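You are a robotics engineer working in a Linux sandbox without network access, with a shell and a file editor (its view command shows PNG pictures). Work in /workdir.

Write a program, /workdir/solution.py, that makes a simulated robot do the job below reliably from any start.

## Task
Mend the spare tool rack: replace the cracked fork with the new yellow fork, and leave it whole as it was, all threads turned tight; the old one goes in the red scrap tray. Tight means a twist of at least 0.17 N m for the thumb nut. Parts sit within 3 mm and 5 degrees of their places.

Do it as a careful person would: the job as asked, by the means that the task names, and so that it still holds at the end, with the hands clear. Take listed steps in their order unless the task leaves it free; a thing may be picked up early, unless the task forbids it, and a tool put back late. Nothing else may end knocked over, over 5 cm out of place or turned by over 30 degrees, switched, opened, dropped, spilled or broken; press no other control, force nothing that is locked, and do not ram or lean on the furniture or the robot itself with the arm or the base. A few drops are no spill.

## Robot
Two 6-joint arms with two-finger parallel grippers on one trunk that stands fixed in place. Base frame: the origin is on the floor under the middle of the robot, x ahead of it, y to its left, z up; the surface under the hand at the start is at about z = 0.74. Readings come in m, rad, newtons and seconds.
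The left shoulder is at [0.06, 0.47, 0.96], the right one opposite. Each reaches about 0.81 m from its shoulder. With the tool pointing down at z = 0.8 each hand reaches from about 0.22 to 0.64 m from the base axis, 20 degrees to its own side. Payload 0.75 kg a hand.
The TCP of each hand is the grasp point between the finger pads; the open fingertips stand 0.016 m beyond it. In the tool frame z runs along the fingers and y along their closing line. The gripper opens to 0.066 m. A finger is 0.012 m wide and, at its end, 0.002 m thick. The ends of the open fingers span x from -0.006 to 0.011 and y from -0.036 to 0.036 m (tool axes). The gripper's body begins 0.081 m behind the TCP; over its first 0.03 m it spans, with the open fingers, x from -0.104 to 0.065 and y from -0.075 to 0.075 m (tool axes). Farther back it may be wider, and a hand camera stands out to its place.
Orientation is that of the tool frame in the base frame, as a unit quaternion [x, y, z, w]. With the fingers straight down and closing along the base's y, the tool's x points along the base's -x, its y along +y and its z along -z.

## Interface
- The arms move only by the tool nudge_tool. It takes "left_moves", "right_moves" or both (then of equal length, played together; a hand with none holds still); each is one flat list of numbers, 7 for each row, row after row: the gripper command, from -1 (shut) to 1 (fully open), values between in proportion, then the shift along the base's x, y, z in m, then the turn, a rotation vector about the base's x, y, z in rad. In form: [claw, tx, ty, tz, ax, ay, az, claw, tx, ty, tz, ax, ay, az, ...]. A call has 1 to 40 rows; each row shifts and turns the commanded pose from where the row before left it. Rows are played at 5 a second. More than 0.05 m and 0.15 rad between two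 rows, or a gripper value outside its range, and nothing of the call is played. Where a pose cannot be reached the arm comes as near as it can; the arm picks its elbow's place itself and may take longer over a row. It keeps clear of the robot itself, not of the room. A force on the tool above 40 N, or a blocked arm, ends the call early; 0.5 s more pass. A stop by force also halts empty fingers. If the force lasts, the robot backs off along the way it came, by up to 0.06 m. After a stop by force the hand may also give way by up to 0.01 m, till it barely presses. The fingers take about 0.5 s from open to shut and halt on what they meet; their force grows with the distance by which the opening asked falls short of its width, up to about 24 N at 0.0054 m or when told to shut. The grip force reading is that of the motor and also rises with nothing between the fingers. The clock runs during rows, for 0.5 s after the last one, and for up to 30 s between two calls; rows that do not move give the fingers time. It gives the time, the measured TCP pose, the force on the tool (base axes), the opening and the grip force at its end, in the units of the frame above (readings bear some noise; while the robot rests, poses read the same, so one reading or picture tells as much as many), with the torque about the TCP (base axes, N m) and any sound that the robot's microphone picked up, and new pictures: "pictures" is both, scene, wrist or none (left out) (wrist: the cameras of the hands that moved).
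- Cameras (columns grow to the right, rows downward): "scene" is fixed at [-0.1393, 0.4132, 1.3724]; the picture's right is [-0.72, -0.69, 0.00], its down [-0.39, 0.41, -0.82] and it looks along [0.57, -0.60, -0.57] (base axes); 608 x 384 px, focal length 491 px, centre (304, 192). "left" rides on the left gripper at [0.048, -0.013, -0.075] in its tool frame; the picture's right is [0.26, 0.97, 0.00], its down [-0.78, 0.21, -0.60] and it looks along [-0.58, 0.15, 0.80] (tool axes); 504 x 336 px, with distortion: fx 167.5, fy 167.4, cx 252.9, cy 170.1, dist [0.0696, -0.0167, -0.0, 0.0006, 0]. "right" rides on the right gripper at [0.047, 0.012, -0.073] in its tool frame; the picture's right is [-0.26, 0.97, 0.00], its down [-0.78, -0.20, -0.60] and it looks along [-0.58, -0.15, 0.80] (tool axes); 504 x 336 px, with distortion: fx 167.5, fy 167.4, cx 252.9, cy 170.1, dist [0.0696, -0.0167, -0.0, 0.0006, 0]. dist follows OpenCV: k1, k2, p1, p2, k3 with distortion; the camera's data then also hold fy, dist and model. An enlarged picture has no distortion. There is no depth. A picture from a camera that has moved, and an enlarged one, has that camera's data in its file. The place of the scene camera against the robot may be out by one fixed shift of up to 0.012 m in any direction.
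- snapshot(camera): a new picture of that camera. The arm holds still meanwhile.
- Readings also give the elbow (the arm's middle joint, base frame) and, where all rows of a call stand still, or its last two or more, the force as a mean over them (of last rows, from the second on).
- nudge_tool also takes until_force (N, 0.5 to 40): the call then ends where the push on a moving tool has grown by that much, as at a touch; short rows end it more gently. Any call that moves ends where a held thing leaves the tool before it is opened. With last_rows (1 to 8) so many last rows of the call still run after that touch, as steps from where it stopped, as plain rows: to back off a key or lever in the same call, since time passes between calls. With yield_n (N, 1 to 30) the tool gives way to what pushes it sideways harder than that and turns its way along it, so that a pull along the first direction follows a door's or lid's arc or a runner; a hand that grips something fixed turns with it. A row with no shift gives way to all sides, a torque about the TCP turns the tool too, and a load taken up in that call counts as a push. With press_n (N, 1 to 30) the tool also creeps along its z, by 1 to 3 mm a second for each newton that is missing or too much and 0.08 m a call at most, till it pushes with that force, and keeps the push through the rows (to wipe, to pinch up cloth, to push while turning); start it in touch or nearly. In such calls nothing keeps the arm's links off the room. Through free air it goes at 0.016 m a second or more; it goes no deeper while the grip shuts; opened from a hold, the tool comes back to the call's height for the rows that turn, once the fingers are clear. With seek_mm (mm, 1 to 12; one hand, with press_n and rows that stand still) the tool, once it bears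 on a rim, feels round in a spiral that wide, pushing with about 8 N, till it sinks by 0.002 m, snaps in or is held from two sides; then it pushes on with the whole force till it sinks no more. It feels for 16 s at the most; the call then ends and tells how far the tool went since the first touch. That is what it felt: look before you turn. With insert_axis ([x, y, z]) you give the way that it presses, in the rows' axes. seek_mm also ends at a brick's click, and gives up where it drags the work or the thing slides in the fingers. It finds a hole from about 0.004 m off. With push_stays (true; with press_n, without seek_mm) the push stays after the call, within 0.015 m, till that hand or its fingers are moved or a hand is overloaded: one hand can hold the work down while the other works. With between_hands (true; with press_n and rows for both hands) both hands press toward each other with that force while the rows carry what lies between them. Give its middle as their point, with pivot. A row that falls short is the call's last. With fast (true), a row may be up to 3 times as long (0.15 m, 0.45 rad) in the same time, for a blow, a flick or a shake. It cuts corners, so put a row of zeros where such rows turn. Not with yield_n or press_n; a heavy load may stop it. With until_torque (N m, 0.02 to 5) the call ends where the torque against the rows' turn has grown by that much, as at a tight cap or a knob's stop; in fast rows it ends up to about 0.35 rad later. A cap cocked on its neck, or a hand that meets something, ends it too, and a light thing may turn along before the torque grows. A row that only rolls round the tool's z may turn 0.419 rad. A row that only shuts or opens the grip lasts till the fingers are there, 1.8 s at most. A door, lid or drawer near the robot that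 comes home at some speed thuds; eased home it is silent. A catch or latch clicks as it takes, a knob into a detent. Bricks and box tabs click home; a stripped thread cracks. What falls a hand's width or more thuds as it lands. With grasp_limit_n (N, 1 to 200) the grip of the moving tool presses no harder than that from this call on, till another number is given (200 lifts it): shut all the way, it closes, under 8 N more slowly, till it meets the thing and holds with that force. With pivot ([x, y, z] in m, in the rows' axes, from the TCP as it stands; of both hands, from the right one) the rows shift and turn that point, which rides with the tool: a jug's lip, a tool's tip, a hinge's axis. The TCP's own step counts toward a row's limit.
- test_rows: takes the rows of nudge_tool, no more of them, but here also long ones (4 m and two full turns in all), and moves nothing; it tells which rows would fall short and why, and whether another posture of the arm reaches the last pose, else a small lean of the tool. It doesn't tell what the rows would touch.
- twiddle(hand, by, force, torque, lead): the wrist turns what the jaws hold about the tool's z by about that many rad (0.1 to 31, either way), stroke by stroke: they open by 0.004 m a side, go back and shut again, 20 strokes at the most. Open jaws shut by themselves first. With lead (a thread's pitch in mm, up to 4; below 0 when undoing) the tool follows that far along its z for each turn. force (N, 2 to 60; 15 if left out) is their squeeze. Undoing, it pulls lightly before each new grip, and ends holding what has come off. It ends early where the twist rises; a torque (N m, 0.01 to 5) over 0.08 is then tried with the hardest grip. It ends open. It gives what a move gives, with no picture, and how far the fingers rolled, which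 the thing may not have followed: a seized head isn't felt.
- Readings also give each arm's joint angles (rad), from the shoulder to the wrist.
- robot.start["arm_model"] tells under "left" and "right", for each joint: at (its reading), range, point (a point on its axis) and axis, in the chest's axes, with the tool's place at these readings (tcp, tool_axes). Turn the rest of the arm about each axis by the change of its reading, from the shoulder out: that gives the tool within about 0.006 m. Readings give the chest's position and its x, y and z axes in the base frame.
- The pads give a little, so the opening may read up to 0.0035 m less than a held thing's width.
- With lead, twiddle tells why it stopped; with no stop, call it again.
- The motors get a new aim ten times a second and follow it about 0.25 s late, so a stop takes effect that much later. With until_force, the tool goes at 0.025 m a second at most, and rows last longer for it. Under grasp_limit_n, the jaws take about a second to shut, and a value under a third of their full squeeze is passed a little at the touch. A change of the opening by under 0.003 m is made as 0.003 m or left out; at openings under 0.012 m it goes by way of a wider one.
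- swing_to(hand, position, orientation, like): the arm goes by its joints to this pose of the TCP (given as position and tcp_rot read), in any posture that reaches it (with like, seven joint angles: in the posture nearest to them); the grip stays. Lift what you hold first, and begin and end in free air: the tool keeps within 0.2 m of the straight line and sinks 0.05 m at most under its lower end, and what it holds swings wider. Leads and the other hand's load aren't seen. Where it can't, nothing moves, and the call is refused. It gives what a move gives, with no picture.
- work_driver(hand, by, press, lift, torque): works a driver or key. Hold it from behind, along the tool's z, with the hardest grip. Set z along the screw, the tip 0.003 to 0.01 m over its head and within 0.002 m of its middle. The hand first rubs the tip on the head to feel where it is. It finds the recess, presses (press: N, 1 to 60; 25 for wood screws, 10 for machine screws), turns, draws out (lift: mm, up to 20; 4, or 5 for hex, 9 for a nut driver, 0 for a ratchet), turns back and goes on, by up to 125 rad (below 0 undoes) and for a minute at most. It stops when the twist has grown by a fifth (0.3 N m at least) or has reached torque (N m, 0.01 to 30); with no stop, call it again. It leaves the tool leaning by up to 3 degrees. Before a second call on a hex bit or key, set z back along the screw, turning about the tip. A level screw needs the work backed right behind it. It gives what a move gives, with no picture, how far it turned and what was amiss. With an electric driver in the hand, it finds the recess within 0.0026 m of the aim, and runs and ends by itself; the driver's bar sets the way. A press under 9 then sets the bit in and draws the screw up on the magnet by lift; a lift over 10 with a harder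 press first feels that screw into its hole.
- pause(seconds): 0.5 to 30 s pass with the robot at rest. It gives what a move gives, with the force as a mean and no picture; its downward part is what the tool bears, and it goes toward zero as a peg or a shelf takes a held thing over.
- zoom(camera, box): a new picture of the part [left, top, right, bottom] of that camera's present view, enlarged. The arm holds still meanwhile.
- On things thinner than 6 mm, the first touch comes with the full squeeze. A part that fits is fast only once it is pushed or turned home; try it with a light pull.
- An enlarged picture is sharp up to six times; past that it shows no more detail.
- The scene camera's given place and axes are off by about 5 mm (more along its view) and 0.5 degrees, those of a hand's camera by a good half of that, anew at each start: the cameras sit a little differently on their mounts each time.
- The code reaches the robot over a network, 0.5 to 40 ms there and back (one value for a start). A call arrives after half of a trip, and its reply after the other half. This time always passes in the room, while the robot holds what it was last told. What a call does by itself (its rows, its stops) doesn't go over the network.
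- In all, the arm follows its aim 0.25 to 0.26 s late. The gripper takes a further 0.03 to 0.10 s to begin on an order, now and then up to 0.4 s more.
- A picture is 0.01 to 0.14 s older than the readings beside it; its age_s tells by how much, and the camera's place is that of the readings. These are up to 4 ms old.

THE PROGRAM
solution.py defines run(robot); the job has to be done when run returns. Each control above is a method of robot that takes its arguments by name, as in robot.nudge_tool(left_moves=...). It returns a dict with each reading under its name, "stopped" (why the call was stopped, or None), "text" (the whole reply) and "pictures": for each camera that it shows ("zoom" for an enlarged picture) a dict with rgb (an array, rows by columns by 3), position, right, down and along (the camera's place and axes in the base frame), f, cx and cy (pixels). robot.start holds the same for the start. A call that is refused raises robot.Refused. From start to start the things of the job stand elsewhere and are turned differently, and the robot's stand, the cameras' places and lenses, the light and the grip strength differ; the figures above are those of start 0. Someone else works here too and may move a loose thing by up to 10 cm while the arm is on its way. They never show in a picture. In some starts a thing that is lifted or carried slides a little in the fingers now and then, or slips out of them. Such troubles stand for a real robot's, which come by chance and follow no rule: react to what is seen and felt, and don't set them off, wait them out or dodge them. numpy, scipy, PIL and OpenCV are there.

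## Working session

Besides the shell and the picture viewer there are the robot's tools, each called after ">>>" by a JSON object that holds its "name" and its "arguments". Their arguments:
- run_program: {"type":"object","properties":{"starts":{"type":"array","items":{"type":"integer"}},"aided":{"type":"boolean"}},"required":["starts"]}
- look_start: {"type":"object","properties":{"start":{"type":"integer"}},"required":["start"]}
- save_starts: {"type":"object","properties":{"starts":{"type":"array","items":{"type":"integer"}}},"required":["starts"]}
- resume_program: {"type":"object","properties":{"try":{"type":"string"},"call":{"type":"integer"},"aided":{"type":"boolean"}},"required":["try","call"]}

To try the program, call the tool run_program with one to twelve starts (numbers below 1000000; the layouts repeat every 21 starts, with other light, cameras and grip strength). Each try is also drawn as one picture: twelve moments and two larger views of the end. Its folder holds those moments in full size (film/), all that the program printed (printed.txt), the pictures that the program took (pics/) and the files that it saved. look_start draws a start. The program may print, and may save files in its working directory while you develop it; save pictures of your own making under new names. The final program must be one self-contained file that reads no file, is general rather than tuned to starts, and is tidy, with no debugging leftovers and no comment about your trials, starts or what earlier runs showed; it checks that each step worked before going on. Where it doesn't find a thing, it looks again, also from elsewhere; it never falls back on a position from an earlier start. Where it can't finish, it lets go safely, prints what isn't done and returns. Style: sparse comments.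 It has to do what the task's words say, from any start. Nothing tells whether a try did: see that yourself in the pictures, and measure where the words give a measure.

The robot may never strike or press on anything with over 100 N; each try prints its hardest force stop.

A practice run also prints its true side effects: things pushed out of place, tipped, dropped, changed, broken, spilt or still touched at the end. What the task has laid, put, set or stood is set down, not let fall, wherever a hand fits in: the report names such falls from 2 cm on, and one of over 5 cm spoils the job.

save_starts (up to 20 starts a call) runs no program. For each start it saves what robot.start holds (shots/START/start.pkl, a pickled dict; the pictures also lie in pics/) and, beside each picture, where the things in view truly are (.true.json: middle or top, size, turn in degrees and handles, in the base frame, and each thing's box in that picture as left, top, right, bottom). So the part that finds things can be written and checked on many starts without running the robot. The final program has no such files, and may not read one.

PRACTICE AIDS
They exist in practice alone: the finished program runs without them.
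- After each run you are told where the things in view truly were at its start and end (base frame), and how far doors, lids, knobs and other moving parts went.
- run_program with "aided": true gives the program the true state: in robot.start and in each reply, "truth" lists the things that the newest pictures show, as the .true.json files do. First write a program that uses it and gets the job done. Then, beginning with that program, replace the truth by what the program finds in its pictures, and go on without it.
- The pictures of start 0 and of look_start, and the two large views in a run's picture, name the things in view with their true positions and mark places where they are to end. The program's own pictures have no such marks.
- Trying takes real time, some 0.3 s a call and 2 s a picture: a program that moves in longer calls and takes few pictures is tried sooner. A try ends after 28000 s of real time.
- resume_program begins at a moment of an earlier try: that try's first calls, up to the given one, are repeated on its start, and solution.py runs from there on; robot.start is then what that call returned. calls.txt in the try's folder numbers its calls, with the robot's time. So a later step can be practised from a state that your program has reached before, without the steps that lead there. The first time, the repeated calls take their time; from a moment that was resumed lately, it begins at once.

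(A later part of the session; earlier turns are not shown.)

```bash
cd /workdir; cat src/job.py
```

```text
from world import *

STUD_TOP, THREAD_TOP, LEAD, SNUG, TIGHT = .028, .0232, .001, .18, .26
STROKE_CAP, SIDE_TILT, NUT_OPENING, HOLDER_WEIGHT = 180, 5, .034, 4.5
LOOSE, IN_HAND = spread_of(.005, .005, .003, .015, .015, .06), spread_of(.003, .001, .003, .05, .1, .03)
ARM_GRIPS = [(shift(-.054, y, .005), .013) for y in (-.0255, .0255)]
ON_STUD = spread_of(.0003, .0003, .003, .002, .002, .002)
PROBES = [(0, 0), (0, 0), (1.5, 0), (-1.5, 0), (0, 1.5), (0, -1.5), (3, 0), (-3, 0), (2, 2), (-2, -2), (2, -2), (-2, 2)]


def azimuth_of(T):
    return np.arctan2(-T[0, 1], T[1, 1])


def first(pair):
    return pair[0]


class Job(World):
    def assign_hands(self):
        left, right = [np.linalg.norm(apply(h.base, h.shoulder)[:2]) for h in self.hands]
        self.worker = self.hands[0] if left < right - .04 else self.hands[1]
        self.helper = self.other(self.worker)

    def ease(self, T, grasp, room):
        return room.rate(grasp.hand, [raised(T @ grasp.T, .03), T @ grasp.T], grasp.opening)

    def station_room(self, *skip):
        return self.room(self.worker, self.old, self.new, self.strip, self.holder, *skip, alone=True)

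    def rack_options(self, part):
        """The grasps in which the working hand serves the part's place on the rack, the least tilted first."""
        if part in self.nuts:
            return [part.grasp(self.worker, self.plan_strokes(part)[0], a) for a in part.turns]
        room = self.station_room(*self.nuts)
        scores = {t: min(self.ease(part.home, part.grasp(self.worker, t), room), .7) for t in range(12, 44, 2)}
        if not max(scores.values()):
            raise Trouble(f'the place of the {part.name} is out of reach')
        tilts = [t for t in scores if scores[t] >= max(scores.values())]
        return [part.grasp(self.worker, t, a) for t in tilts[:10:3] for a in part.turns]

    def rooms(self, part, later=False):
        gone = [p for p in self.parts if p.mounted and later and part is self.new]
        return {hand: self.room(hand, part, *gone, alone=True) for hand in self.hands}

    def best_grasp(self, T, options, rooms):
        best = 0., None
        for grasp in options:
            best = max(best, (self.ease(T, grasp, rooms[grasp.hand]), grasp), key=first)
            if best[0] >= 1:
                break
        return best

    def any_grasps(self, part):
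        """Ways to take a part off the table, the surest first; a fork may also be taken by one of its arms."""
        hands, tilts = [h for h in (self.worker, self.helper) if not self.held(h)], (12, 0, 24, -15, 36, -30, 46)
        if part not in (self.old, self.new):
            return [part.grasp(hand, tilt, a) for tilt in tilts for a in part.turns for hand in hands]
        arms = [[(shift(-.054, y, .005) @ turn(x=s * side), .013) for y in (-.0255, .0255) for s in {-1, np.sign(side) * 2 - 1}]
                for side in (0, .25, .45)]
        across = [(shift(x, 0, .0045), part.width) for x in (-.01, -.035, .015)]
        return [Grasp(hand, T @ tool((0, 0, 0), a, tilt), width) for group in (arms[0], across, *arms[1:]) for tilt in tilts
                for T, width in group for a in (0, 180) for hand in hands]

    def free_place(self, part, grasp, options=()):
        """A clear place on the table for a part in this grasp, where one of the options can take it again."""
        things = Room([item for item in self.items(lambda p: p is not part and not p.hold) if item[0] is not TABLE_TOP])
        room, rooms, outline = self.room(grasp.hand, part), self.rooms(part, True), points_of(part.items())
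        outline = outline[outline[:, 2] == 0]
        centre, wish = (outline.min(0) + outline.max(0)) / 2, np.array([-.18, -.08 * self.worker.sign])
        places = [np.array([x, y + self.middle]) for x in np.arange(-.205, 0, .02) for y in np.arange(-.2, .32, .02)]
        best = 0., None
        for k, place in enumerate(sorted(places, key=lambda p: np.linalg.norm(p - wish))):
            for a in sorted(range(-180, 180, 20), key=lambda a: abs(a - 30 * self.worker.sign)):
                T = shift(*place, TABLE_Z) @ turn(z=np.radians(a)) @ shift(*-centre)
                P = apply(T, outline)
                if P[:, 0].min() < -.235 or P[:, 1].max() > .33 + self.middle or things.distance(P).min() < .025:
                    continue
                score = self.best_grasp(T, options, rooms)[0] if options else 1.
                if score > best[0]:
                    best = max(best, (min(score, self.ease(T, grasp, room)), T), key=first)
                if best[0] >= max(1 - k / 200, .5):
                    return best[1]
        if options and best[0] < .45:
            return self.free_place(part, grasp)
        if not best[0]:
            raise Trouble(f'there is no free place for the {part.name}')
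        return best[1]

    def sight_rack(self, hand):
        if not (self.look(hand) or self.look(hand, .4)):
            raise Trouble(f'the {hand.name} camera has lost the rack')

    def sight(self, hand, part):
        """Bring the hand's and the part's poses into agreement with a picture."""
        if part.mounted:
            return self.sight_rack(hand)
        T, share = self.measure(hand, part, LOOSE)
        if share < .6:
            if not self.spot(hand, part, hand.look(FULL)):
                raise Lost(part)
            return
        part.T = T

    def inspect(self, part, firm=True):
        """Measure anew how a part lies in the fingers."""
        T, share = self.measure(part.hand, part, IN_HAND, .008, firm)
        if share > .5:
            part.hold = part.hold._replace(T=inv(T) @ part.hand.tip)
        return share > .5

    def withdraw(self, hand):
        self.travel(hand, hand.base @ tool((.26, -.36 * hand.sign, 1.06), 0, 10))

    def make_way(self, hand):
        other = self.other(hand)
        if not self.held(other) and gap(other.read, tool((.26, -.36 * other.sign, 1.06)))[0] > .08:
            self.withdraw(other)

    def approach(self, hand, T, width):
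        """Travel to T, or as far back along the fingers as there is room for."""
        room = self.room(hand)
        for ahead in (0, .015, .03, .045):
            if room.rate(hand, [T @ shift(z=ahead)], width) > .3:
                break
        else:
            ahead = 0
        self.travel(hand, T @ shift(z=ahead), width)

    def take(self, part, grasp):
        hand, hover = grasp.hand, part.height + .005 - grasp.T[2, 3] + abs(grasp.T[2, 1]) * grasp.opening / 2
        self.make_way(hand)
        for attempt in range(6):
            before = part.T
            for back in (.06, .025, 0)[min(attempt, 1):]:
                G = raised(part.T @ grasp.T, hover) @ shift(z=-back)
                if back:
                    self.approach(hand, G, grasp.opening)
                else:
                    hand.settle(G, .001)
                self.sight(hand, part)
                if gap(before, part.T)[0] > .02 or gap(before, part.T)[1] > .2:
                    return False
            G = part.T @ grasp.T
            hand.sink(raised(G, hover - .001))
            hand.move(G, .003)
            self.note('down', hand, G, part)
            if hand.tip[2, 3] - G[2, 3] < .0035:
                hand.settle(G, .0012, tries=2)
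                if abs(hand.grip(0) - grasp.width + .0005) < .003:
                    self.attach(part, grasp)
                    return True
                hand.grip(grasp.opening)
            hand.move(raised(hand.tip, .02), .005)
        raise Trouble(f'the fingers do not get hold of the {part.name}')

    def attach(self, part, grasp):
        miss = inv(grasp.T) @ inv(part.T) @ grasp.hand.tip
        miss[1, 3] = 0
        part.hold = grasp._replace(T=grasp.T @ miss)

    def lift(self, part):
        hand, start = part.hand, part.hand.tip
        goal = raised(start, STUD_TOP + .008 - part.T[2, 3] if part.mounted else .012)
        for push in (0, 3, 6):
            hand.move(goal, .003 if part.mounted else .006, force=(0, 0, push))
            self.check_hold(hand)
            self.note('lift', hand, goal, part)
            if hand.tip[2, 3] > goal[2, 3] - .005:
                self.inspect(part, part.mounted)
                part.mounted = False
                self.note('held', hand, goal, part)
                return
        raise Trouble(f'the {part.name} is stuck')

    def aim(self, part, T):
        """The hand's pose that brings a held part to T, pitched as little as its reach demands."""
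        for pitch in (0, -2, 2, -4, 4, -7, 7, -10, 10, -15, 15, -22, 22):
            G = T @ part.hold.T @ turn(y=np.radians(pitch))
            if all(part.hand.joints(raised(G, h)) is not None for h in (-.004, .03)):
                return G
        raise Trouble(f'the place for the {part.name} is out of reach')

    def lower(self, hand, G, depth):
        """Let the hand down from G by up to depth; True if it comes to rest on something."""
        for drop in np.arange(.004, depth + .008, .004):
            before = hand.tip[2, 3]
            hand.move(raised(G, -drop), .004)
            self.check_hold(hand)
            if hand.tip[2, 3] > max(G[2, 3] - drop + .004, before - .0015):
                return True
        return False

    def release(self, part):
        grasp = part.hold
        grasp.hand.relax()
        part.T, part.hold = part.pose, None
        grasp.hand.grip(grasp.opening)

    def set_down(self, part, T):
        """Put a held part down at T; False if something is in the way."""
        hand, clear = part.hand, .03 if T[2, 3] < TABLE_Z + .001 else .045
        self.make_way(hand)
        self.travel(hand, raised(self.aim(part, T), clear))
        self.inspect(part, False)
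        G = self.aim(part, T)
        hand.settle(raised(G, clear - .018), .002)
        touched = self.lower(hand, raised(G, clear - .018), clear)
        self.note(f'set {touched}', hand, G, part)
        if hand.tip[2, 3] > G[2, 3] + .007:
            hand.move(raised(G, clear), .006)
            return False
        self.release(part)
        part.T = level(part.T, T[2, 3])
        hand.move(raised(G, clear), .006)
        self.sight(hand, part)
        self.note('lies', hand, G, part)
        return True

    def persist(self, step, *arguments):
        """Repeat a step until it says that it is done, finding again what gets lost on the way."""
        for _ in range(8):
            try:
                if step(*arguments):
                    return
            except Lost as lost:
                print(lost)
                self.recover(lost.part)
        raise Trouble(f'{step.__name__} fails time and again')

    def recover(self, part):
        free = [h for h in (self.worker, self.helper) if not self.held(h)]
        part.mounted = False
        self.search(free, part)

    def stage(self, part, options):
        """True once the loose part lies where one of the options can take it; else moves it there."""
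        if not part.hold:
            score = self.best_grasp(part.T, options, self.rooms(part, True))[0]
            if score > .4:
                return True
            other, grasp = self.best_grasp(part.T, self.any_grasps(part), self.rooms(part))
            if other <= score:
                if score:
                    return True
                raise Trouble(f'the {part.name} lies out of reach')
            if not self.take(part, grasp):
                return False
            self.lift(part)
        self.park(part, options)
        return False

    def fetch(self, part, options):
        if not part.hold:
            if not (self.stage(part, options) and self.take(part, self.best_grasp(part.T, options, self.rooms(part))[1])):
                return False
            self.lift(part)
        return True

    def park(self, part, options=()):
        if part.hold and not self.set_down(part, self.free_place(part, part.hold, options)):
            self.take_stock(part.hand)
        return not part.hold

    def take_stock(self, hand):
        """Find again all that lies on the table."""
        for part in self.parts:
            if not (part.mounted or part.hold):
                self.search([hand] + [h for h in self.hands if h is not hand and not self.held(h)], part)

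    def dismount(self, part):
        if part.mounted and self.take(part, self.rack_options(part)[0]):
            self.lift(part)
        return not part.mounted

    def put_on(self, part, seat, yaw=0.):
        """Lower a held part over the studs until it rests at the height of its seat."""
        hand, over, misses = part.hand, shift(*part.home[:2, 3], STUD_TOP + .004) @ turn(z=yaw), 0
        self.make_way(hand)
        if gap(hand.tip, self.aim(part, over))[0] > .02:
            self.travel(hand, raised(self.aim(part, over), .02))
            self.look(hand)
        hand.settle(raised(self.aim(part, over), .005), .002)
        for _ in range(20):
            self.sight_rack(hand)
            self.inspect(part)
            G = shift(*np.multiply(PROBES[misses % len(PROBES)], MM)) @ self.aim(part, over)
            hand.sink(G)
            self.note('over', hand, G, part)
            self.lower(hand, G, over[2, 3] - seat + .004)
            self.note('probe', hand, G, part)
            if part.pose[2, 3] < min(seat + .0035, (seat + STUD_TOP) / 2):
                return
            misses += np.linalg.norm((hand.tip - G)[:2, 3]) < .001
            hand.move(raised(G, .005), .003)
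        raise Trouble(f'the {part.name} does not go onto the studs')

    def mount(self, part):
        if not self.fetch(part, self.rack_options(part)):
            return False
        hand = part.hand
        self.put_on(part, part.home[2, 3], np.pi * (abs(azimuth_of(part.hold.T)) > np.pi / 2))
        self.release(part)
        part.T, part.mounted = part.home, True
        hand.move(raised(hand.tip, STUD_TOP + .008 - hand.tip[2, 3]), .004)
        self.sight_rack(hand)
        T, share = self.measure(hand, part, LOOSE, firm=True)
        self.note('lies', hand, hand.tip, part)
        if share < .4 or gap(T, part.home)[0] > .006:
            raise Lost(part)
        return True

    def plan_strokes(self, nut):
        """Tilt, middle azimuth, half swing and half roll of the widest stroke that turns this nut."""
        hand, room = self.worker, self.station_room(nut)
        free = lambda *stroke: room.rate(hand, [self.nut_pose(nut, *stroke, z) for z in (nut.home[2, 3], STUD_TOP + .003)],
                                         NUT_OPENING) > .35
        best = 0, None
        for tilt in range(4, 38, 2):
            azimuths = np.arange(-96, 97, 6) + 30 * hand.sign
            ok = np.flatnonzero(np.diff([0] + [free((tilt, a, 0, 0), 0) for a in azimuths] + [0])).reshape(-1, 2)
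            if not len(ok):
                continue
            first, last = azimuths[max(ok, key=np.diff) - (0, 1)]
            swing = min(last - first, STROKE_CAP) / 2
            most = np.degrees(np.arcsin(min(np.sin(np.radians(SIDE_TILT)) / np.sin(np.radians(tilt)), 1)))
            for roll in min(most, STROKE_CAP / 2 - swing) * np.array([1, .5, 0]):
                plan = tilt, (first + last) / 2, swing, roll
                if swing + roll > best[0] + 2 and all(free(plan, s) for s in (-1, -.5, .5, 1)):
                    best = swing + roll, plan
            if best[0] >= STROKE_CAP / 2 - 2:
                break
        if best[0] < 10:
            raise Trouble('a thumb nut is out of reach')
        return best[1]

    def nut_pose(self, nut, plan, phase, z=None):
        tilt, azimuth, swing, roll = plan
        z = nut.T[2, 3] if z is None else z
        return shift(*nut.home[:2, 3], z) @ nut.grasp(self.worker, tilt, azimuth + phase * swing).T @ turn(z=-np.radians(phase * roll))

    def sweep(self, nut, plan, start, end, width, step=8., **options):
        n = int(abs(end - start) * (plan[2] + plan[3]) / step) + 1
        poses = [self.nut_pose(nut, plan, s) for s in np.linspace(start, end, n + 1)[1:]]
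        return self.worker.follow(self.worker.path(poses), width=width, rest=1, **options)

    def reach_nut(self, nut, plan):
        hand = self.worker
        self.make_way(hand)
        self.travel(hand, self.nut_pose(nut, plan, 0, STUD_TOP + .012) @ shift(z=-.03), NUT_OPENING)
        self.sight(hand, nut)
        hand.settle(self.nut_pose(nut, plan, 0) @ shift(z=-.018), .0015)
        self.sight(hand, nut)
        T, share = self.measure(hand, nut, ON_STUD, firm=True)
        if share < .4:
            raise Lost(nut)
        nut.T = shift(*nut.home[:2, 3], np.clip(T[2, 3], nut.home[2, 3], THREAD_TOP))
        hand.settle(self.nut_pose(nut, plan, 0))

    def leave_nut(self):
        hand = self.worker
        hand.relax()
        hand.grip(NUT_OPENING)
        hand.move(raised(hand.tip, .025), .006)

    def wind_back(self, nut, plan, start, end):
        self.sweep(nut, plan, start, end, NUT_OPENING, 12.)
        self.worker.settle(self.nut_pose(nut, plan, end), .0015, tries=3)
        self.note('ready', self.worker, self.nut_pose(nut, plan, end), nut)

    def turn_nut(self, nut, plan, start, end):
        """Turn the nut with shut fingers; False if the hand is stopped or loses it."""
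        done = self.sweep(nut, plan, start, end, 0)
        rise = (end - start) * (plan[2] + plan[3]) / 360 * LEAD
        nut.T = shift(*nut.home[:2, 3], np.clip(nut.T[2, 3] + rise, nut.home[2, 3], THREAD_TOP))
        self.note('turned', self.worker, self.nut_pose(nut, plan, end), nut)
        return done and self.worker.width > nut.width - .004

    def comes_off(self, nut):
        hand, start = self.worker, self.worker.tip
        for height in (.005, .008):
            hand.move(raised(start, height), .005)
            self.note('pulled', hand, start, nut)
            if hand.tip[2, 3] > start[2, 3] + .003:
                return hand.width > nut.width - .004
        hand.relax()
        return False

    def unscrew(self, nut):
        if not nut.mounted:
            return True
        hand, plan = self.worker, self.plan_strokes(nut)
        self.note(f'plan {plan}', hand, hand.tip, nut)
        self.reach_nut(nut, plan)
        phase, spare = 0, .4
        while spare > 0:
            self.wind_back(nut, plan, phase, -1)
            if not self.turn_nut(nut, plan, -1, 1):
                break
            phase, spare = 1, spare - (nut.T[2, 3] >= THREAD_TOP) * (plan[2] + plan[3]) / 180
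        else:
            held = Grasp(hand, inv(nut.T) @ hand.tip, nut.width)
            if self.comes_off(nut):
                nut.hold = held
                self.lift(nut)
                return True
        self.leave_nut()
        return False

    def start_nut(self, nut):
        if not self.fetch(nut, self.rack_options(nut)):
            return False
        tilt, azimuth, swing, _ = self.plan_strokes(nut)
        phase, plan = min(1, 30 / swing), (tilt, azimuth, swing, 0)
        self.put_on(nut, THREAD_TOP, np.radians(azimuth + phase * swing) - azimuth_of(nut.hold.T))
        nut.T = shift(*nut.home[:2, 3], THREAD_TOP - .002)
        self.turn_nut(nut, plan, phase, -1)
        self.check_hold(self.worker)
        if self.comes_off(nut):
            return False
        nut.T, nut.hold, nut.mounted = shift(*nut.home[:2, 3], THREAD_TOP), None, True
        self.leave_nut()
        return True

    def twist_nut(self, nut, plan):
        """One stroke in short steps, cut short once the nut is tight or the fingers slip; gives the hardest twist and the phase."""
        hand, twists = self.worker, []
        phases = np.linspace(1, -1, int((plan[2] + plan[3]) / 4) + 2)
        for start, end in zip(phases, phases[1:]):
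            holds = self.turn_nut(nut, plan, start, end)
            twists.append(hand.torque @ hand.read[:3, 2] / hand.read[2, 2])
            self.note(f'twist {twists[-1]:.2f}', hand, self.nut_pose(nut, plan, end), nut)
            drift = np.linalg.norm((hand.tip - self.nut_pose(nut, plan, end))[:2, 3])
            if not holds or drift > .005 or max(twists[:-3] + [0]) > SNUG or max(twists) > max(TIGHT, twists[-1] + .03):
                break
        hand.relax()
        return max(twists), end

    def tighten(self, nut):
        plan, phase, turns, firm = self.plan_strokes(nut), 0, 0., 0
        self.reach_nut(nut, plan)
        while turns < 9:
            self.wind_back(nut, plan, phase, 1)
            turns += (plan[2] + plan[3]) / 180
            if nut.T[2, 3] > nut.home[2, 3] + .0003 + (plan[2] + plan[3]) / 180 * LEAD:
                phase = -1
                if not self.turn_nut(nut, plan, 1, -1):
                    break
                continue
            twist, phase = self.twist_nut(nut, plan)
            self.note('true', self.worker, self.worker.tip, nut)
            firm += twist > TIGHT
            turns += twist > SNUG
            if firm >= 2:
                break
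        self.leave_nut()
        return firm >= 2

    def pull_holder(self):
        hand, holder = self.helper, self.holder
        if not holder.mounted:
            return True
        room = self.room(hand, holder, alone=True)
        options = [holder.grasp(hand, tilt, hand.sign * a) for tilt in (45, 52, 59, 66, 73) for a in (20, 30, 10, 40)]
        score, grasp = max(((room.rate(hand, [holder.T @ g.T, shift(-.09) @ holder.T @ g.T], .045), g) for g in options),
                           key=first)
        if not score:
            raise Trouble('the tool holder is out of reach')
        G = holder.T @ grasp.T
        self.make_way(hand)
        self.travel(hand, G @ shift(z=-.07), .05)
        self.sight(hand, holder)
        hand.settle(G @ shift(z=-.025), .002)
        self.sight(hand, holder)
        hand.settle(G)
        if abs(hand.grip(0) - holder.width) > .003:
            hand.grip(.05)
            hand.move(G @ shift(z=-.06), .01)
            return False
        self.attach(holder, grasp)
        G, hand.load = hand.tip, HOLDER_WEIGHT
        for force in (0, 3, 6, 10):
            hand.move(shift(-.03) @ G, .004, force=force * hand.base[:3, :3].T @ (-1, 0, 0))
            self.note(f'pull {force}', hand, G, holder)
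            self.check_hold(hand)
            if hand.tip[0, 3] < G[0, 3] - .022:
                holder.mounted = False
                hand.move(shift(-.085) @ G, .006)
                self.note('out', hand, G, holder)
                return True
        raise Trouble('the tool holder does not come out')

    def park_holder(self):
        hand, holder = self.helper, self.holder
        room, outline = self.room(hand, alone=True), points_of(self.held(hand))
        for y, x, a in [(y, x, a) for y in np.arange(.4, .1, -.02) for x in (-.17, -.14, -.2) for a in (0, 30, 60, -30)]:
            T = shift(x, self.middle - hand.sign * y, .025) @ turn(z=np.radians(hand.sign * a)) @ holder.hold.T
            if T[1, 3] < .28 + self.middle and room.rate(hand, [T], hand.width) >= 1 \
                    and room.distance(apply(T, outline)).min() > .025:
                self.travel(hand, T)
                self.note('parked', hand, T, holder)
                return True
        raise Trouble('there is no room to hold the tool holder aside')

    def return_holder(self):
        hand, holder = self.helper, self.holder
        self.make_way(hand)
        at = lambda x, z=0.: self.new.T @ shift(x, 0, .001 + z) @ holder.hold.T
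        self.travel(hand, at(-.14))
        self.sight_rack(hand)
        self.inspect(holder, False)
        self.note('true', hand, at(-.14), holder)
        for z in np.array([0, 0, 0, 1, -1, 0, 1, -1, 2, -2, 3, -3]) * MM:
            hand.settle(at(-.118, z), .002)
            self.sight_rack(hand)
            self.inspect(holder)
            hand.settle(at(-.107, z), .0006)
            self.note('true before', hand, at(-.107, z), holder)
            for x, force in ((-.1, 0), (-.092, 0), (-.084, 2), (-.07, 5), (-.055, 7), (-.055, 10)):
                hand.move(at(x, z), .004, force=force * hand.base[:3, :3].T @ (1, 0, 0))
                self.check_hold(hand)
                self.note(f'true {x}', hand, at(x, z), holder)
                if holder.pose[0, 3] < x - .012:
                    break
            if holder.pose[0, 3] > SEAT_X - .0025:
                hand.load = 0.
                self.release(holder)
                holder.T, holder.mounted = holder.home, True
                hand.grip(.05)
                hand.move(hand.tip @ shift(z=-.06), .008)
                self.note('true back', hand, hand.tip, holder)
                return True
            hand.move(at(-.118, z), .004)
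        raise Trouble('the tool holder does not go into the new fork')

    def tray_places(self):
        middle = shift(-points_of(self.old.items())[:, 0].mean())
        return [self.tray.T @ shift(z=.002) @ turn(z=np.radians(a)) @ middle for a in (0, 180, 10, -10, 170, 190)]

    def tray_place(self, grasp):
        room = self.room(grasp.hand, self.old, alone=True)
        return max(((self.ease(T, grasp, room), T) for T in self.tray_places()), key=first)

    def tray_options(self):
        grasps = [self.old.grasp(hand, 0)._replace(T=T @ tool((0, 0, 0), a, tilt), width=width) for hand in self.hands
                  for T, width in ARM_GRIPS + [(self.old.grip, self.old.width)] for a in (0, 180) for tilt in (12, 0, 24, -15, 36)]
        return [g for g in grasps if self.tray_place(g)[0] > .6]

    def discard(self):
        old, tray = self.old, self.tray
        if not old.hold and not self.fetch(old, self.tray_options()):
            return False
        hand, before = old.hand, tray.T
        score, T = self.tray_place(old.hold)
        if not score:
            self.park(old, self.tray_options())
            return False
        self.make_way(hand)
        self.travel(hand, raised(self.aim(old, T), .07))
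        if not self.spot(hand, tray, hand.look(FULL)):
            raise Lost(tray)
        return gap(before, tray.T)[0] < .01 and self.set_down(old, self.tray_place(old.hold)[1])

    def prepare(self):
        for hand in self.hands:
            self.stand_by(hand)
        for hand in self.hands:
            self.find_rack(hand)
            self.survey(hand)
            self.withdraw(hand)
        self.assign_hands()
        self.search([self.worker, self.helper], self.new, self.tray)
        return True

    def mend(self):
        self.prepare()
        self.persist(self.stage, self.new, self.rack_options(self.new))
        self.persist(self.pull_holder)
        self.park_holder()
        for nut in self.nuts:
            self.persist(self.unscrew, nut)
            self.persist(self.park, nut, self.rack_options(nut))
        self.persist(self.dismount, self.strip)
        self.persist(self.park, self.strip, self.rack_options(self.strip))
        self.persist(self.dismount, self.old)
        self.persist(self.park, self.old, self.tray_options())
        self.persist(self.mount, self.new)
        self.persist(self.mount, self.strip)
        for nut in self.nuts:
            self.persist(self.start_nut, nut)
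            self.persist(self.tighten, nut)
        self.persist(self.return_holder)
        self.persist(self.discard)
        for hand in self.hands:
            self.withdraw(hand)

    def note(self, *arguments):
        pass
```

```bash
cd /workdir; cat src/world.py src/plan.py
```

```text
from collections import namedtuple
from find import *
from plan import *

TABLE_AREA = (-.27, .07, -.5, .37)
HAND_BOXES = [box(-115, 62, -75, 75, -250, -86, UNKNOWN), box(-26, 25, -50, 50, -97, 0, UNKNOWN)]
FOREARM_BOX = box(-30, 330, -35, 35, -35, 35, UNKNOWN)


class Grasp(namedtuple('Grasp', 'hand T width')):
    """A hand, the pose of its fingertips on a part, and the part's width there."""

    @property
    def opening(self):
        return min(self.width + .012, OPEN)


class Part:
    def __init__(self, name, meshes, home=None, width=0., grip=(0, 0, 0), depth=0., turns=(0,)):
        self.name, self.meshes, self.home, self.width = name, meshes, home, width
        self.grip, self.depth, self.turns = shift(*grip), depth, turns
        self.height = max(m.verts[:, 2].max() for m in meshes)
        self.T, self.mounted, self.hold = home, home is not None, None

    @property
    def hand(self):
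        return self.hold and self.hold.hand

    @property
    def pose(self):
        return self.hand.tip @ inv(self.hold.T) if self.hold else self.T

    def items(self, T=np.eye(4)):
        return [(m, T) for m in self.meshes]

    def grasp(self, hand, tilt, azimuth=0):
        return Grasp(hand, self.grip @ tool((0, 0, 0), azimuth, tilt) @ shift(z=self.depth), self.width)


class World(Rig):
    """What is known of the rack and the loose parts, in the frame of the cracked fork's station."""

    def __init__(self, robot):
        super().__init__(robot)
        self.middle, self.orange = 0., {}
        self.old = Part('cracked fork', [OLD_FORK], shift(), .064, (-.005, 0, .0045))
        self.new = Part('new fork', [FORK], shift(), .064, (-.005, 0, .0045))
        self.strip = Part('clamp strip', [STRIP], shift(0, 0, FORK_H), .062, (0, 0, .0045), 0, (0, 180))
        self.nuts = [Part('thumb nut', [NUT], shift(0, y, FORK_H + STRIP_H), .022, (0, 0, .0085), .003, range(0, 360, 15))
                     for y in (STUD_Y, -STUD_Y)]
        self.holder = Part('tool holder', HOLDER, shift(SEAT_X), .03, (0, 0, .021), .004)
        self.tray = Part('scrap tray', TRAY)
        self.new.T, self.new.mounted = None, False
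        self.parts = [self.old, self.new, self.strip, *self.nuts, self.holder, self.tray]

    def items(self, wanted):
        """The rack's fixed meshes and those of the wanted parts, with their poses."""
        out = [(m, shift(0, self.middle)) for m in (RAIL, BASE, TABLE_TOP)] + [(STUD, shift(0, y)) for y in (STUD_Y, -STUD_Y)]
        for y in self.middle + np.array([-PITCH, 0, PITCH]):
            out += station(y) if abs(y) > .01 else []
        return out + [item for p in self.parts if p.pose is not None and wanted(p) for item in p.items(p.pose)]

    def held(self, hand):
        return [item for p in self.parts if p.hand is hand for item in p.items(inv(p.hold.T))]

    def other(self, hand):
        return self.hands[hand is self.hands[0]]

    def room(self, hand, *skip, alone=False):
        parts = self.items(lambda p: p.hand is not hand and p not in skip) + [(PLATFORM, hand.base)]
        parts += [(m, shift(0, self.middle) @ L) for m, L in KEEP_OUT]
        if not alone:
            other = self.other(hand)
            parts += [(m, other.tip) for m in HAND_BOXES] + [(FOREARM_BOX, other.base @ other.frames(other.q)[2])]
        return Room(parts)

    def look(self, hand, least=.5):
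        return hand.locate(self.items(lambda p: p.mounted), self.held(hand), least=least) > least

    def around(self, hand, part):
        """Everything but the part, as the hand's camera would see it."""
        return self.items(lambda p: p is not part) + [(m, hand.tip @ L) for m, L in fingers(hand.width)]

    def close_up(self, hand, part, margin):
        P = apply(inv(hand.tip @ hand.mount), points_of(part.items(part.pose)))
        uv = P[:, :2] / np.maximum(P[:, 2:], .02)
        pad = margin / max(P[:, 2].min(), .04)
        low, high = np.clip([uv.min(0) - pad, uv.max(0) + pad], (-1.3, -1.), (1.3, .8)) * 168 + (252, 169)
        half = np.clip(max((high - low) / (3, 2)), 50, 150) * np.array([1.5, 1])
        centre = np.clip((low + high) / 2, half, (504, 336) - half)
        return hand.look([int(v) for v in np.r_[centre - half, centre + half]])

    def measure(self, hand, part, spread, margin=.012, firm=False):
        """The part's pose by a close picture, and how well that fits; a farther pose has to fit clearly better."""
        views, others = [(self.close_up(hand, part, margin), hand.tip @ hand.mount)], self.around(hand, part)
        pivot, best = part.hold.T if part.hold else part.grip, (None, -1)
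        for scale, reaches in [(1e-6, (4,))] * firm + [(.05, (8, 4, 3)), (1, (30, 16, 8, 4, 3))]:
            found = fit(views, part.items(), part.pose, spread * scale, others, reaches, pivot)[:2]
            best = found if found[1] > best[1] + .08 else best
        return best

    def travel(self, hand, T, width=None):
        room = self.room(hand)
        for _ in range(3):
            path = room.route(hand, T, max(hand.width, width or 0), points_of(self.held(hand)))
            done = hand.follow(path)
            self.check_hold(hand)
            if done:
                if gap(hand.tip, T)[0] > .008:
                    hand.swing(path[-1] - hand.lag(path[-1], 0))
                if width is not None:
                    hand.grip(width)
                return
        raise Trouble(f'the {hand.name} arm is blocked')

    def check_hold(self, hand):
        for part in self.parts:
            if part.hand is hand and hand.width < .4 * part.hold.width:
                part.T, part.hold, hand.load = part.pose, None, 0.
                raise Lost(part)

    def stand_by(self, hand):
        hand.swing(hand.solve(tool((.26, -.36 * hand.sign, 1.08), 0, 10)))

    def find_rack(self, hand):
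        forks = [(FORK, shift(0, k * PITCH)) for k in (-1, 0, 1)]
        side, other = -hand.sign, self.other(hand)
        if other.name in self.orange:
            poses = [inv(other.base) @ tool((x, self.middle + side * y, z), 15 * hand.sign, tilt)
                     for x, y, z, tilt in ((-.18, .05, .18, 30), (-.22, .1, .17, 40), (-.17, .12, .2, 20), (-.26, .03, .15, 50))]
        else:
            poses = [tool((x, side * y, z), 0, tilt) for x, y, z, tilt in
                     ((.29, .13, 1.06, 28), (.25, .25, 1.09, 20), (.3, 0, 1.06, 35), (.24, .13, 1.1, 15), (.3, .35, 1.08, 35))]
        calibrated = False
        for q in [hand.solve(T @ inv(TIP)) for T in poses]:
            if q[2] < LIMITS[2, 0]:
                continue
            hand.swing(q)
            calibrated = calibrated or hand.calibrate()
            if not calibrated:
                continue
            view, best = hand.look(FULL), (.55, None)
            C, jaws = hand.read @ TIP @ hand.mount, [(m, hand.read @ TIP @ L) for m, L in fingers(hand.width)]
            for score, T in candidates(view, C, forks, RAIL_Z, (.15, .75, -.5, .5), np.radians(np.arange(-72, 73, 4)), jaws):
                if score > .12:
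                    G, share, _ = fit([(view, C)], rack_parts(), T, spread_of(*[.02] * 3, *[.06] * 3), jaws, (24, 16, 10, 6, 3))
                    best = max(best, (share, G), key=lambda found: found[0])
            if best[1] is None:
                continue
            reds = np.array([redness(view, C, best[1] @ L) for _, L in forks])
            if np.isnan(reds).any() or reds.max() < np.median(reds) + .06:
                continue
            self.middle = (1 - reds.argmax()) * PITCH
            hand.base = inv(level(best[1], RAIL_Z) @ shift(0, -self.middle))
            if hand.locate(self.items(lambda p: p.mounted), view=view) > .55:
                self.orange[hand.name] = (reds.max() + np.median(reds)) / 2
                return
        raise Trouble(f'the {hand.name} camera does not find the rack with its cracked fork')

    def survey(self, hand):
        """Look at the rack from those postures in which the hand's pose is the least certain."""
        room = self.room(hand)
        poses = [tool((-.05, self.middle, 0), a * hand.sign, tilt) @ turn(z=roll) @ shift(z=-back)
                 for a in (-25, 15, 55) for tilt, back in ((12, .15), (35, .16), (58, .14)) for roll in (-1.2, 0, 1.2)]
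        poses = [T for T in poses if room.rate(hand, [T], OPEN) >= 1 and room.clearance(hand, hand.joints(T), OPEN) > .03]
        for _ in range(min(5, len(poses))):
            doubts = [hand.doubt(hand.solve(inv(hand.base) @ T @ inv(TIP)) - hand.x[6:12]) for T in poses]
            T = poses.pop(int(np.argmax(doubts)))
            if hand.joints(T) is not None:
                self.travel(hand, T)
                self.look(hand, .6)

    def spot(self, hand, part, view):
        """Look for a loose part on the table in a picture."""
        C, others = hand.tip @ hand.mount, self.around(hand, part)
        yaws = np.radians(np.arange(0, 360 / len(part.turns), 5)) if part not in self.nuts else [0.]
        hiding = [item for item in others if item[0] is not TABLE_TOP]
        for score, T in candidates(view, C, part.items(), TABLE_Z, TABLE_AREA, yaws, hiding):
            if score < .45:
                break
            G, share, _ = fit([(view, C)], part.items(), T, spread_of(.008, .008, .002, .01, .01, .08), others, (10, 6, 3))
            if part in (self.old, self.new) and (redness(view, C, G) > self.orange[hand.name]) != (part is self.old):
                continue
            if share > .6 or part is self.tray:
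                part.T = level(G, TABLE_Z)
                return True
        return False

    def search(self, hands, *parts):
        """Look over the table, nearest to the last known place first, until the loose parts are found."""
        missing = list(parts)
        near = np.array([-.15, 0.]) if parts[0].T is None else parts[0].T[:2, 3]
        views = [(hand, np.array([x, y + self.middle]), tilt) for hand in hands
                 for x, tilt in ((-.19, 5), (-.15, 20)) for y in np.arange(-.3, .31, .1)]
        views.sort(key=lambda v: abs(v[1][1] - near[1]) + .12 * ((v[2] > 10) != (near[0] > -.13)))
        for part in missing:
            part.T = None
        used = []
        for hand, (x, y), tilt in views:
            T = tool((x, y, .11), 0, tilt)
            if any(h is hand and t == tilt and abs(y - v) < .15 for h, v, t in used) or not self.room(hand).rate(hand, [T], OPEN):
                continue
            used.append((hand, y, tilt))
            self.travel(hand, T, None if self.held(hand) else OPEN)
            view = hand.look(FULL)
            missing = [p for p in missing if not self.spot(hand, p, view)]
            if not missing:
                return
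        raise Trouble(f'the {missing[0].name} is not to be seen')


class Lost(Trouble):
    def __init__(self, part):
        super().__init__(f'the {part.name} is not where it should be')
        self.part = part


def level(T, z):
    return shift(*T[:2, 3], z) @ turn(z=np.arctan2(T[1, 0], T[0, 0]))
from itertools import product
from eye import *


def shell(x0, x1, y0, y1, z0, z1, step=16):
    """Points on the surface of a box given in mm."""
    axes = [np.linspace(a, b, int((b - a) / step) + 2) for a, b in ((x0, x1), (y0, y1), (z0, z1))]
    P = np.stack(np.meshgrid(*axes), -1).reshape(-1, 3)
    return P[((P == (x0, y0, z0)) | (P == (x1, y1, z1))).any(1)] * MM


BODY = np.concatenate([shell(-25, 31, -75, 75, -124, -97), shell(-115, -25, -24, 24, -166, -108, 20),
                       shell(31, 62, -26, 26, -116, -86, 12), shell(-35, 35, -35, 35, -250, -124, 30)])
FINGER_POINTS = np.concatenate([shell(-10, 7, 1, 9, -15, -15), shell(-16, 10, 3, 16, -30, -30),
                                shell(-26, 25, 4, 27, -97, -54, 22)])
# The instruction board behind the rack and the neighbouring job to its right.
KEEP_OUT = [(box(0, 100, -220, 220, -130, 350, UNKNOWN), shift(.076) @ turn(y=.48)),
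            (box(55, 200, -220, 220, -105, -40, UNKNOWN), np.eye(4)),
            (box(-250, 300, -900, -470, -105, 30, UNKNOWN), np.eye(4))]
PLATFORM = box(-300, 185, -800, 800, 0, 835, UNKNOWN)


def points_of(parts):
    """Points on the bounding boxes of (mesh, pose) parts."""
    return np.concatenate([np.zeros((0, 3))] + [
        apply(L, shell(*np.c_[m.verts.min(0), m.verts.max(0)].ravel() / MM)) for m, L in parts])


class Room:
    """Obstacles as boxes, and an arm's distance from them."""

    def __init__(self, parts):
        low, high = (np.array([f(m.verts, axis=0) for m, _ in parts]) for f in (np.min, np.max))
        back = np.array([inv(L) for _, L in parts])
        self.axes = back[:, :3, :3].reshape(-1, 3).T.astype(np.float32)
        self.offset = (back[:, :3, 3] - (low + high) / 2).ravel().astype(np.float32)
        self.half = ((high - low) / 2).ravel().astype(np.float32)

    def distance(self, P):
        d = (np.abs(P.astype(np.float32) @ self.axes + self.offset) - self.half).reshape(len(P), -1, 3)
        outside = np.maximum(d, 0)
        square = np.einsum('ijk,ijk->ij', outside, outside).min(1, initial=1)
        return np.sqrt(square) if square.all() else np.sqrt(square) + np.minimum(d.max(2).min(1), 0)

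    def clearance(self, hand, q, width, extra=()):
        """Least distance of the hand, its forearm and extra points of the hand from the obstacles."""
        T, F = hand.tip_at(q), hand.frames(q)
        jaw = FINGER_POINTS + (0, width / 2, 0)
        P = apply(T, np.concatenate([jaw, jaw * (1, -1, 1), BODY, np.reshape(extra, (-1, 3))]))
        forearm = apply(T @ inv(F[5] @ shift(HAND) @ WRIST_TO_TOOL @ TIP), np.linspace(F[2][:3, 3], F[3][:3, 3], 8))
        d = self.distance(np.concatenate([P, forearm]))
        return min(2 * d[:2 * len(jaw)].min(), d[2 * len(jaw):-8].min(), d[-8:].min() - .04)

    def rate(self, hand, poses, width):
        """Above 0 if the hand can take all these poses; 1 if it does so with ease."""
        score = 1.
        for T in poses:
            q = hand.joints(T)
            if q is None:
                return 0.
            score = min(score, (q[2] - LIMITS[2, 0]) / .2, (q - LIMITS[:, 0]).min() / .2, (LIMITS[:, 1] - q).min() / .2,
                        (self.clearance(hand, q, width) - .003) / .01)
            if score <= 0:
                return 0.
        return score

    def route(self, hand, T, width, extra=()):
        """Joint path to T that keeps clear, by way of higher poses nearer to the robot if need be."""
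        start, goal = hand.tip, hand.path([T])[0]
        tips = np.array([(x, y * (width / 2 + .002), 0) for x in (-.005, .005) for y in (-1, 1)])
        extra = np.concatenate([tips, np.reshape(extra, (-1, 3))])
        ends = [(q, self.clearance(hand, q, width, extra) - .001) for q in (hand.q, goal)]
        need = lambda q: min(.015, *[room + .15 * np.linalg.norm((q - end) * LEVERS) for end, room in ends])
        lift = lambda A, x, z: hand.joints(shift(min(x - A[0, 3], 0), 0, max(z - A[2, 3], 0)) @ A)
        best = -.008, None
        for x, z in [(1, -1)] + [(x, z) for z in (-.06, -.02, .03, .08, .13, .18) for x in (1, -.16, -.21)]:
            legs = [[lift(A, 1, z), hand.joints(A @ shift(z=-.05))] + [lift(A, x, -1)] * (x < 0) for A in (start, T)]
            for first, last in product(*legs):
                path = joint_path([q for q in (hand.q, first, lift(start, x, z), lift(T, x, z), last, goal) if q is not None])
                spare = 1.
                for q in path:
                    spare = min(spare, self.clearance(hand, q, width, extra) - need(q))
                    if spare <= best[0]:
                        break
                if spare >= 0:
                    return path
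                best = max(best, (spare, path), key=lambda pair: pair[0])
        if best[1] is None:
            raise Trouble('there is no free way')
        return best[1]


def joint_path(stops, step=.025):
    path = []
    for a, b in zip(stops, stops[1:]):
        length = max(np.linalg.norm((b - a) * LEVERS), abs(b - a).max() * step / .12)
        if length > 1e-4:
            path += list(np.linspace(a, b, int(length / step) + 2)[1:])
    return path or stops[-1:]
```

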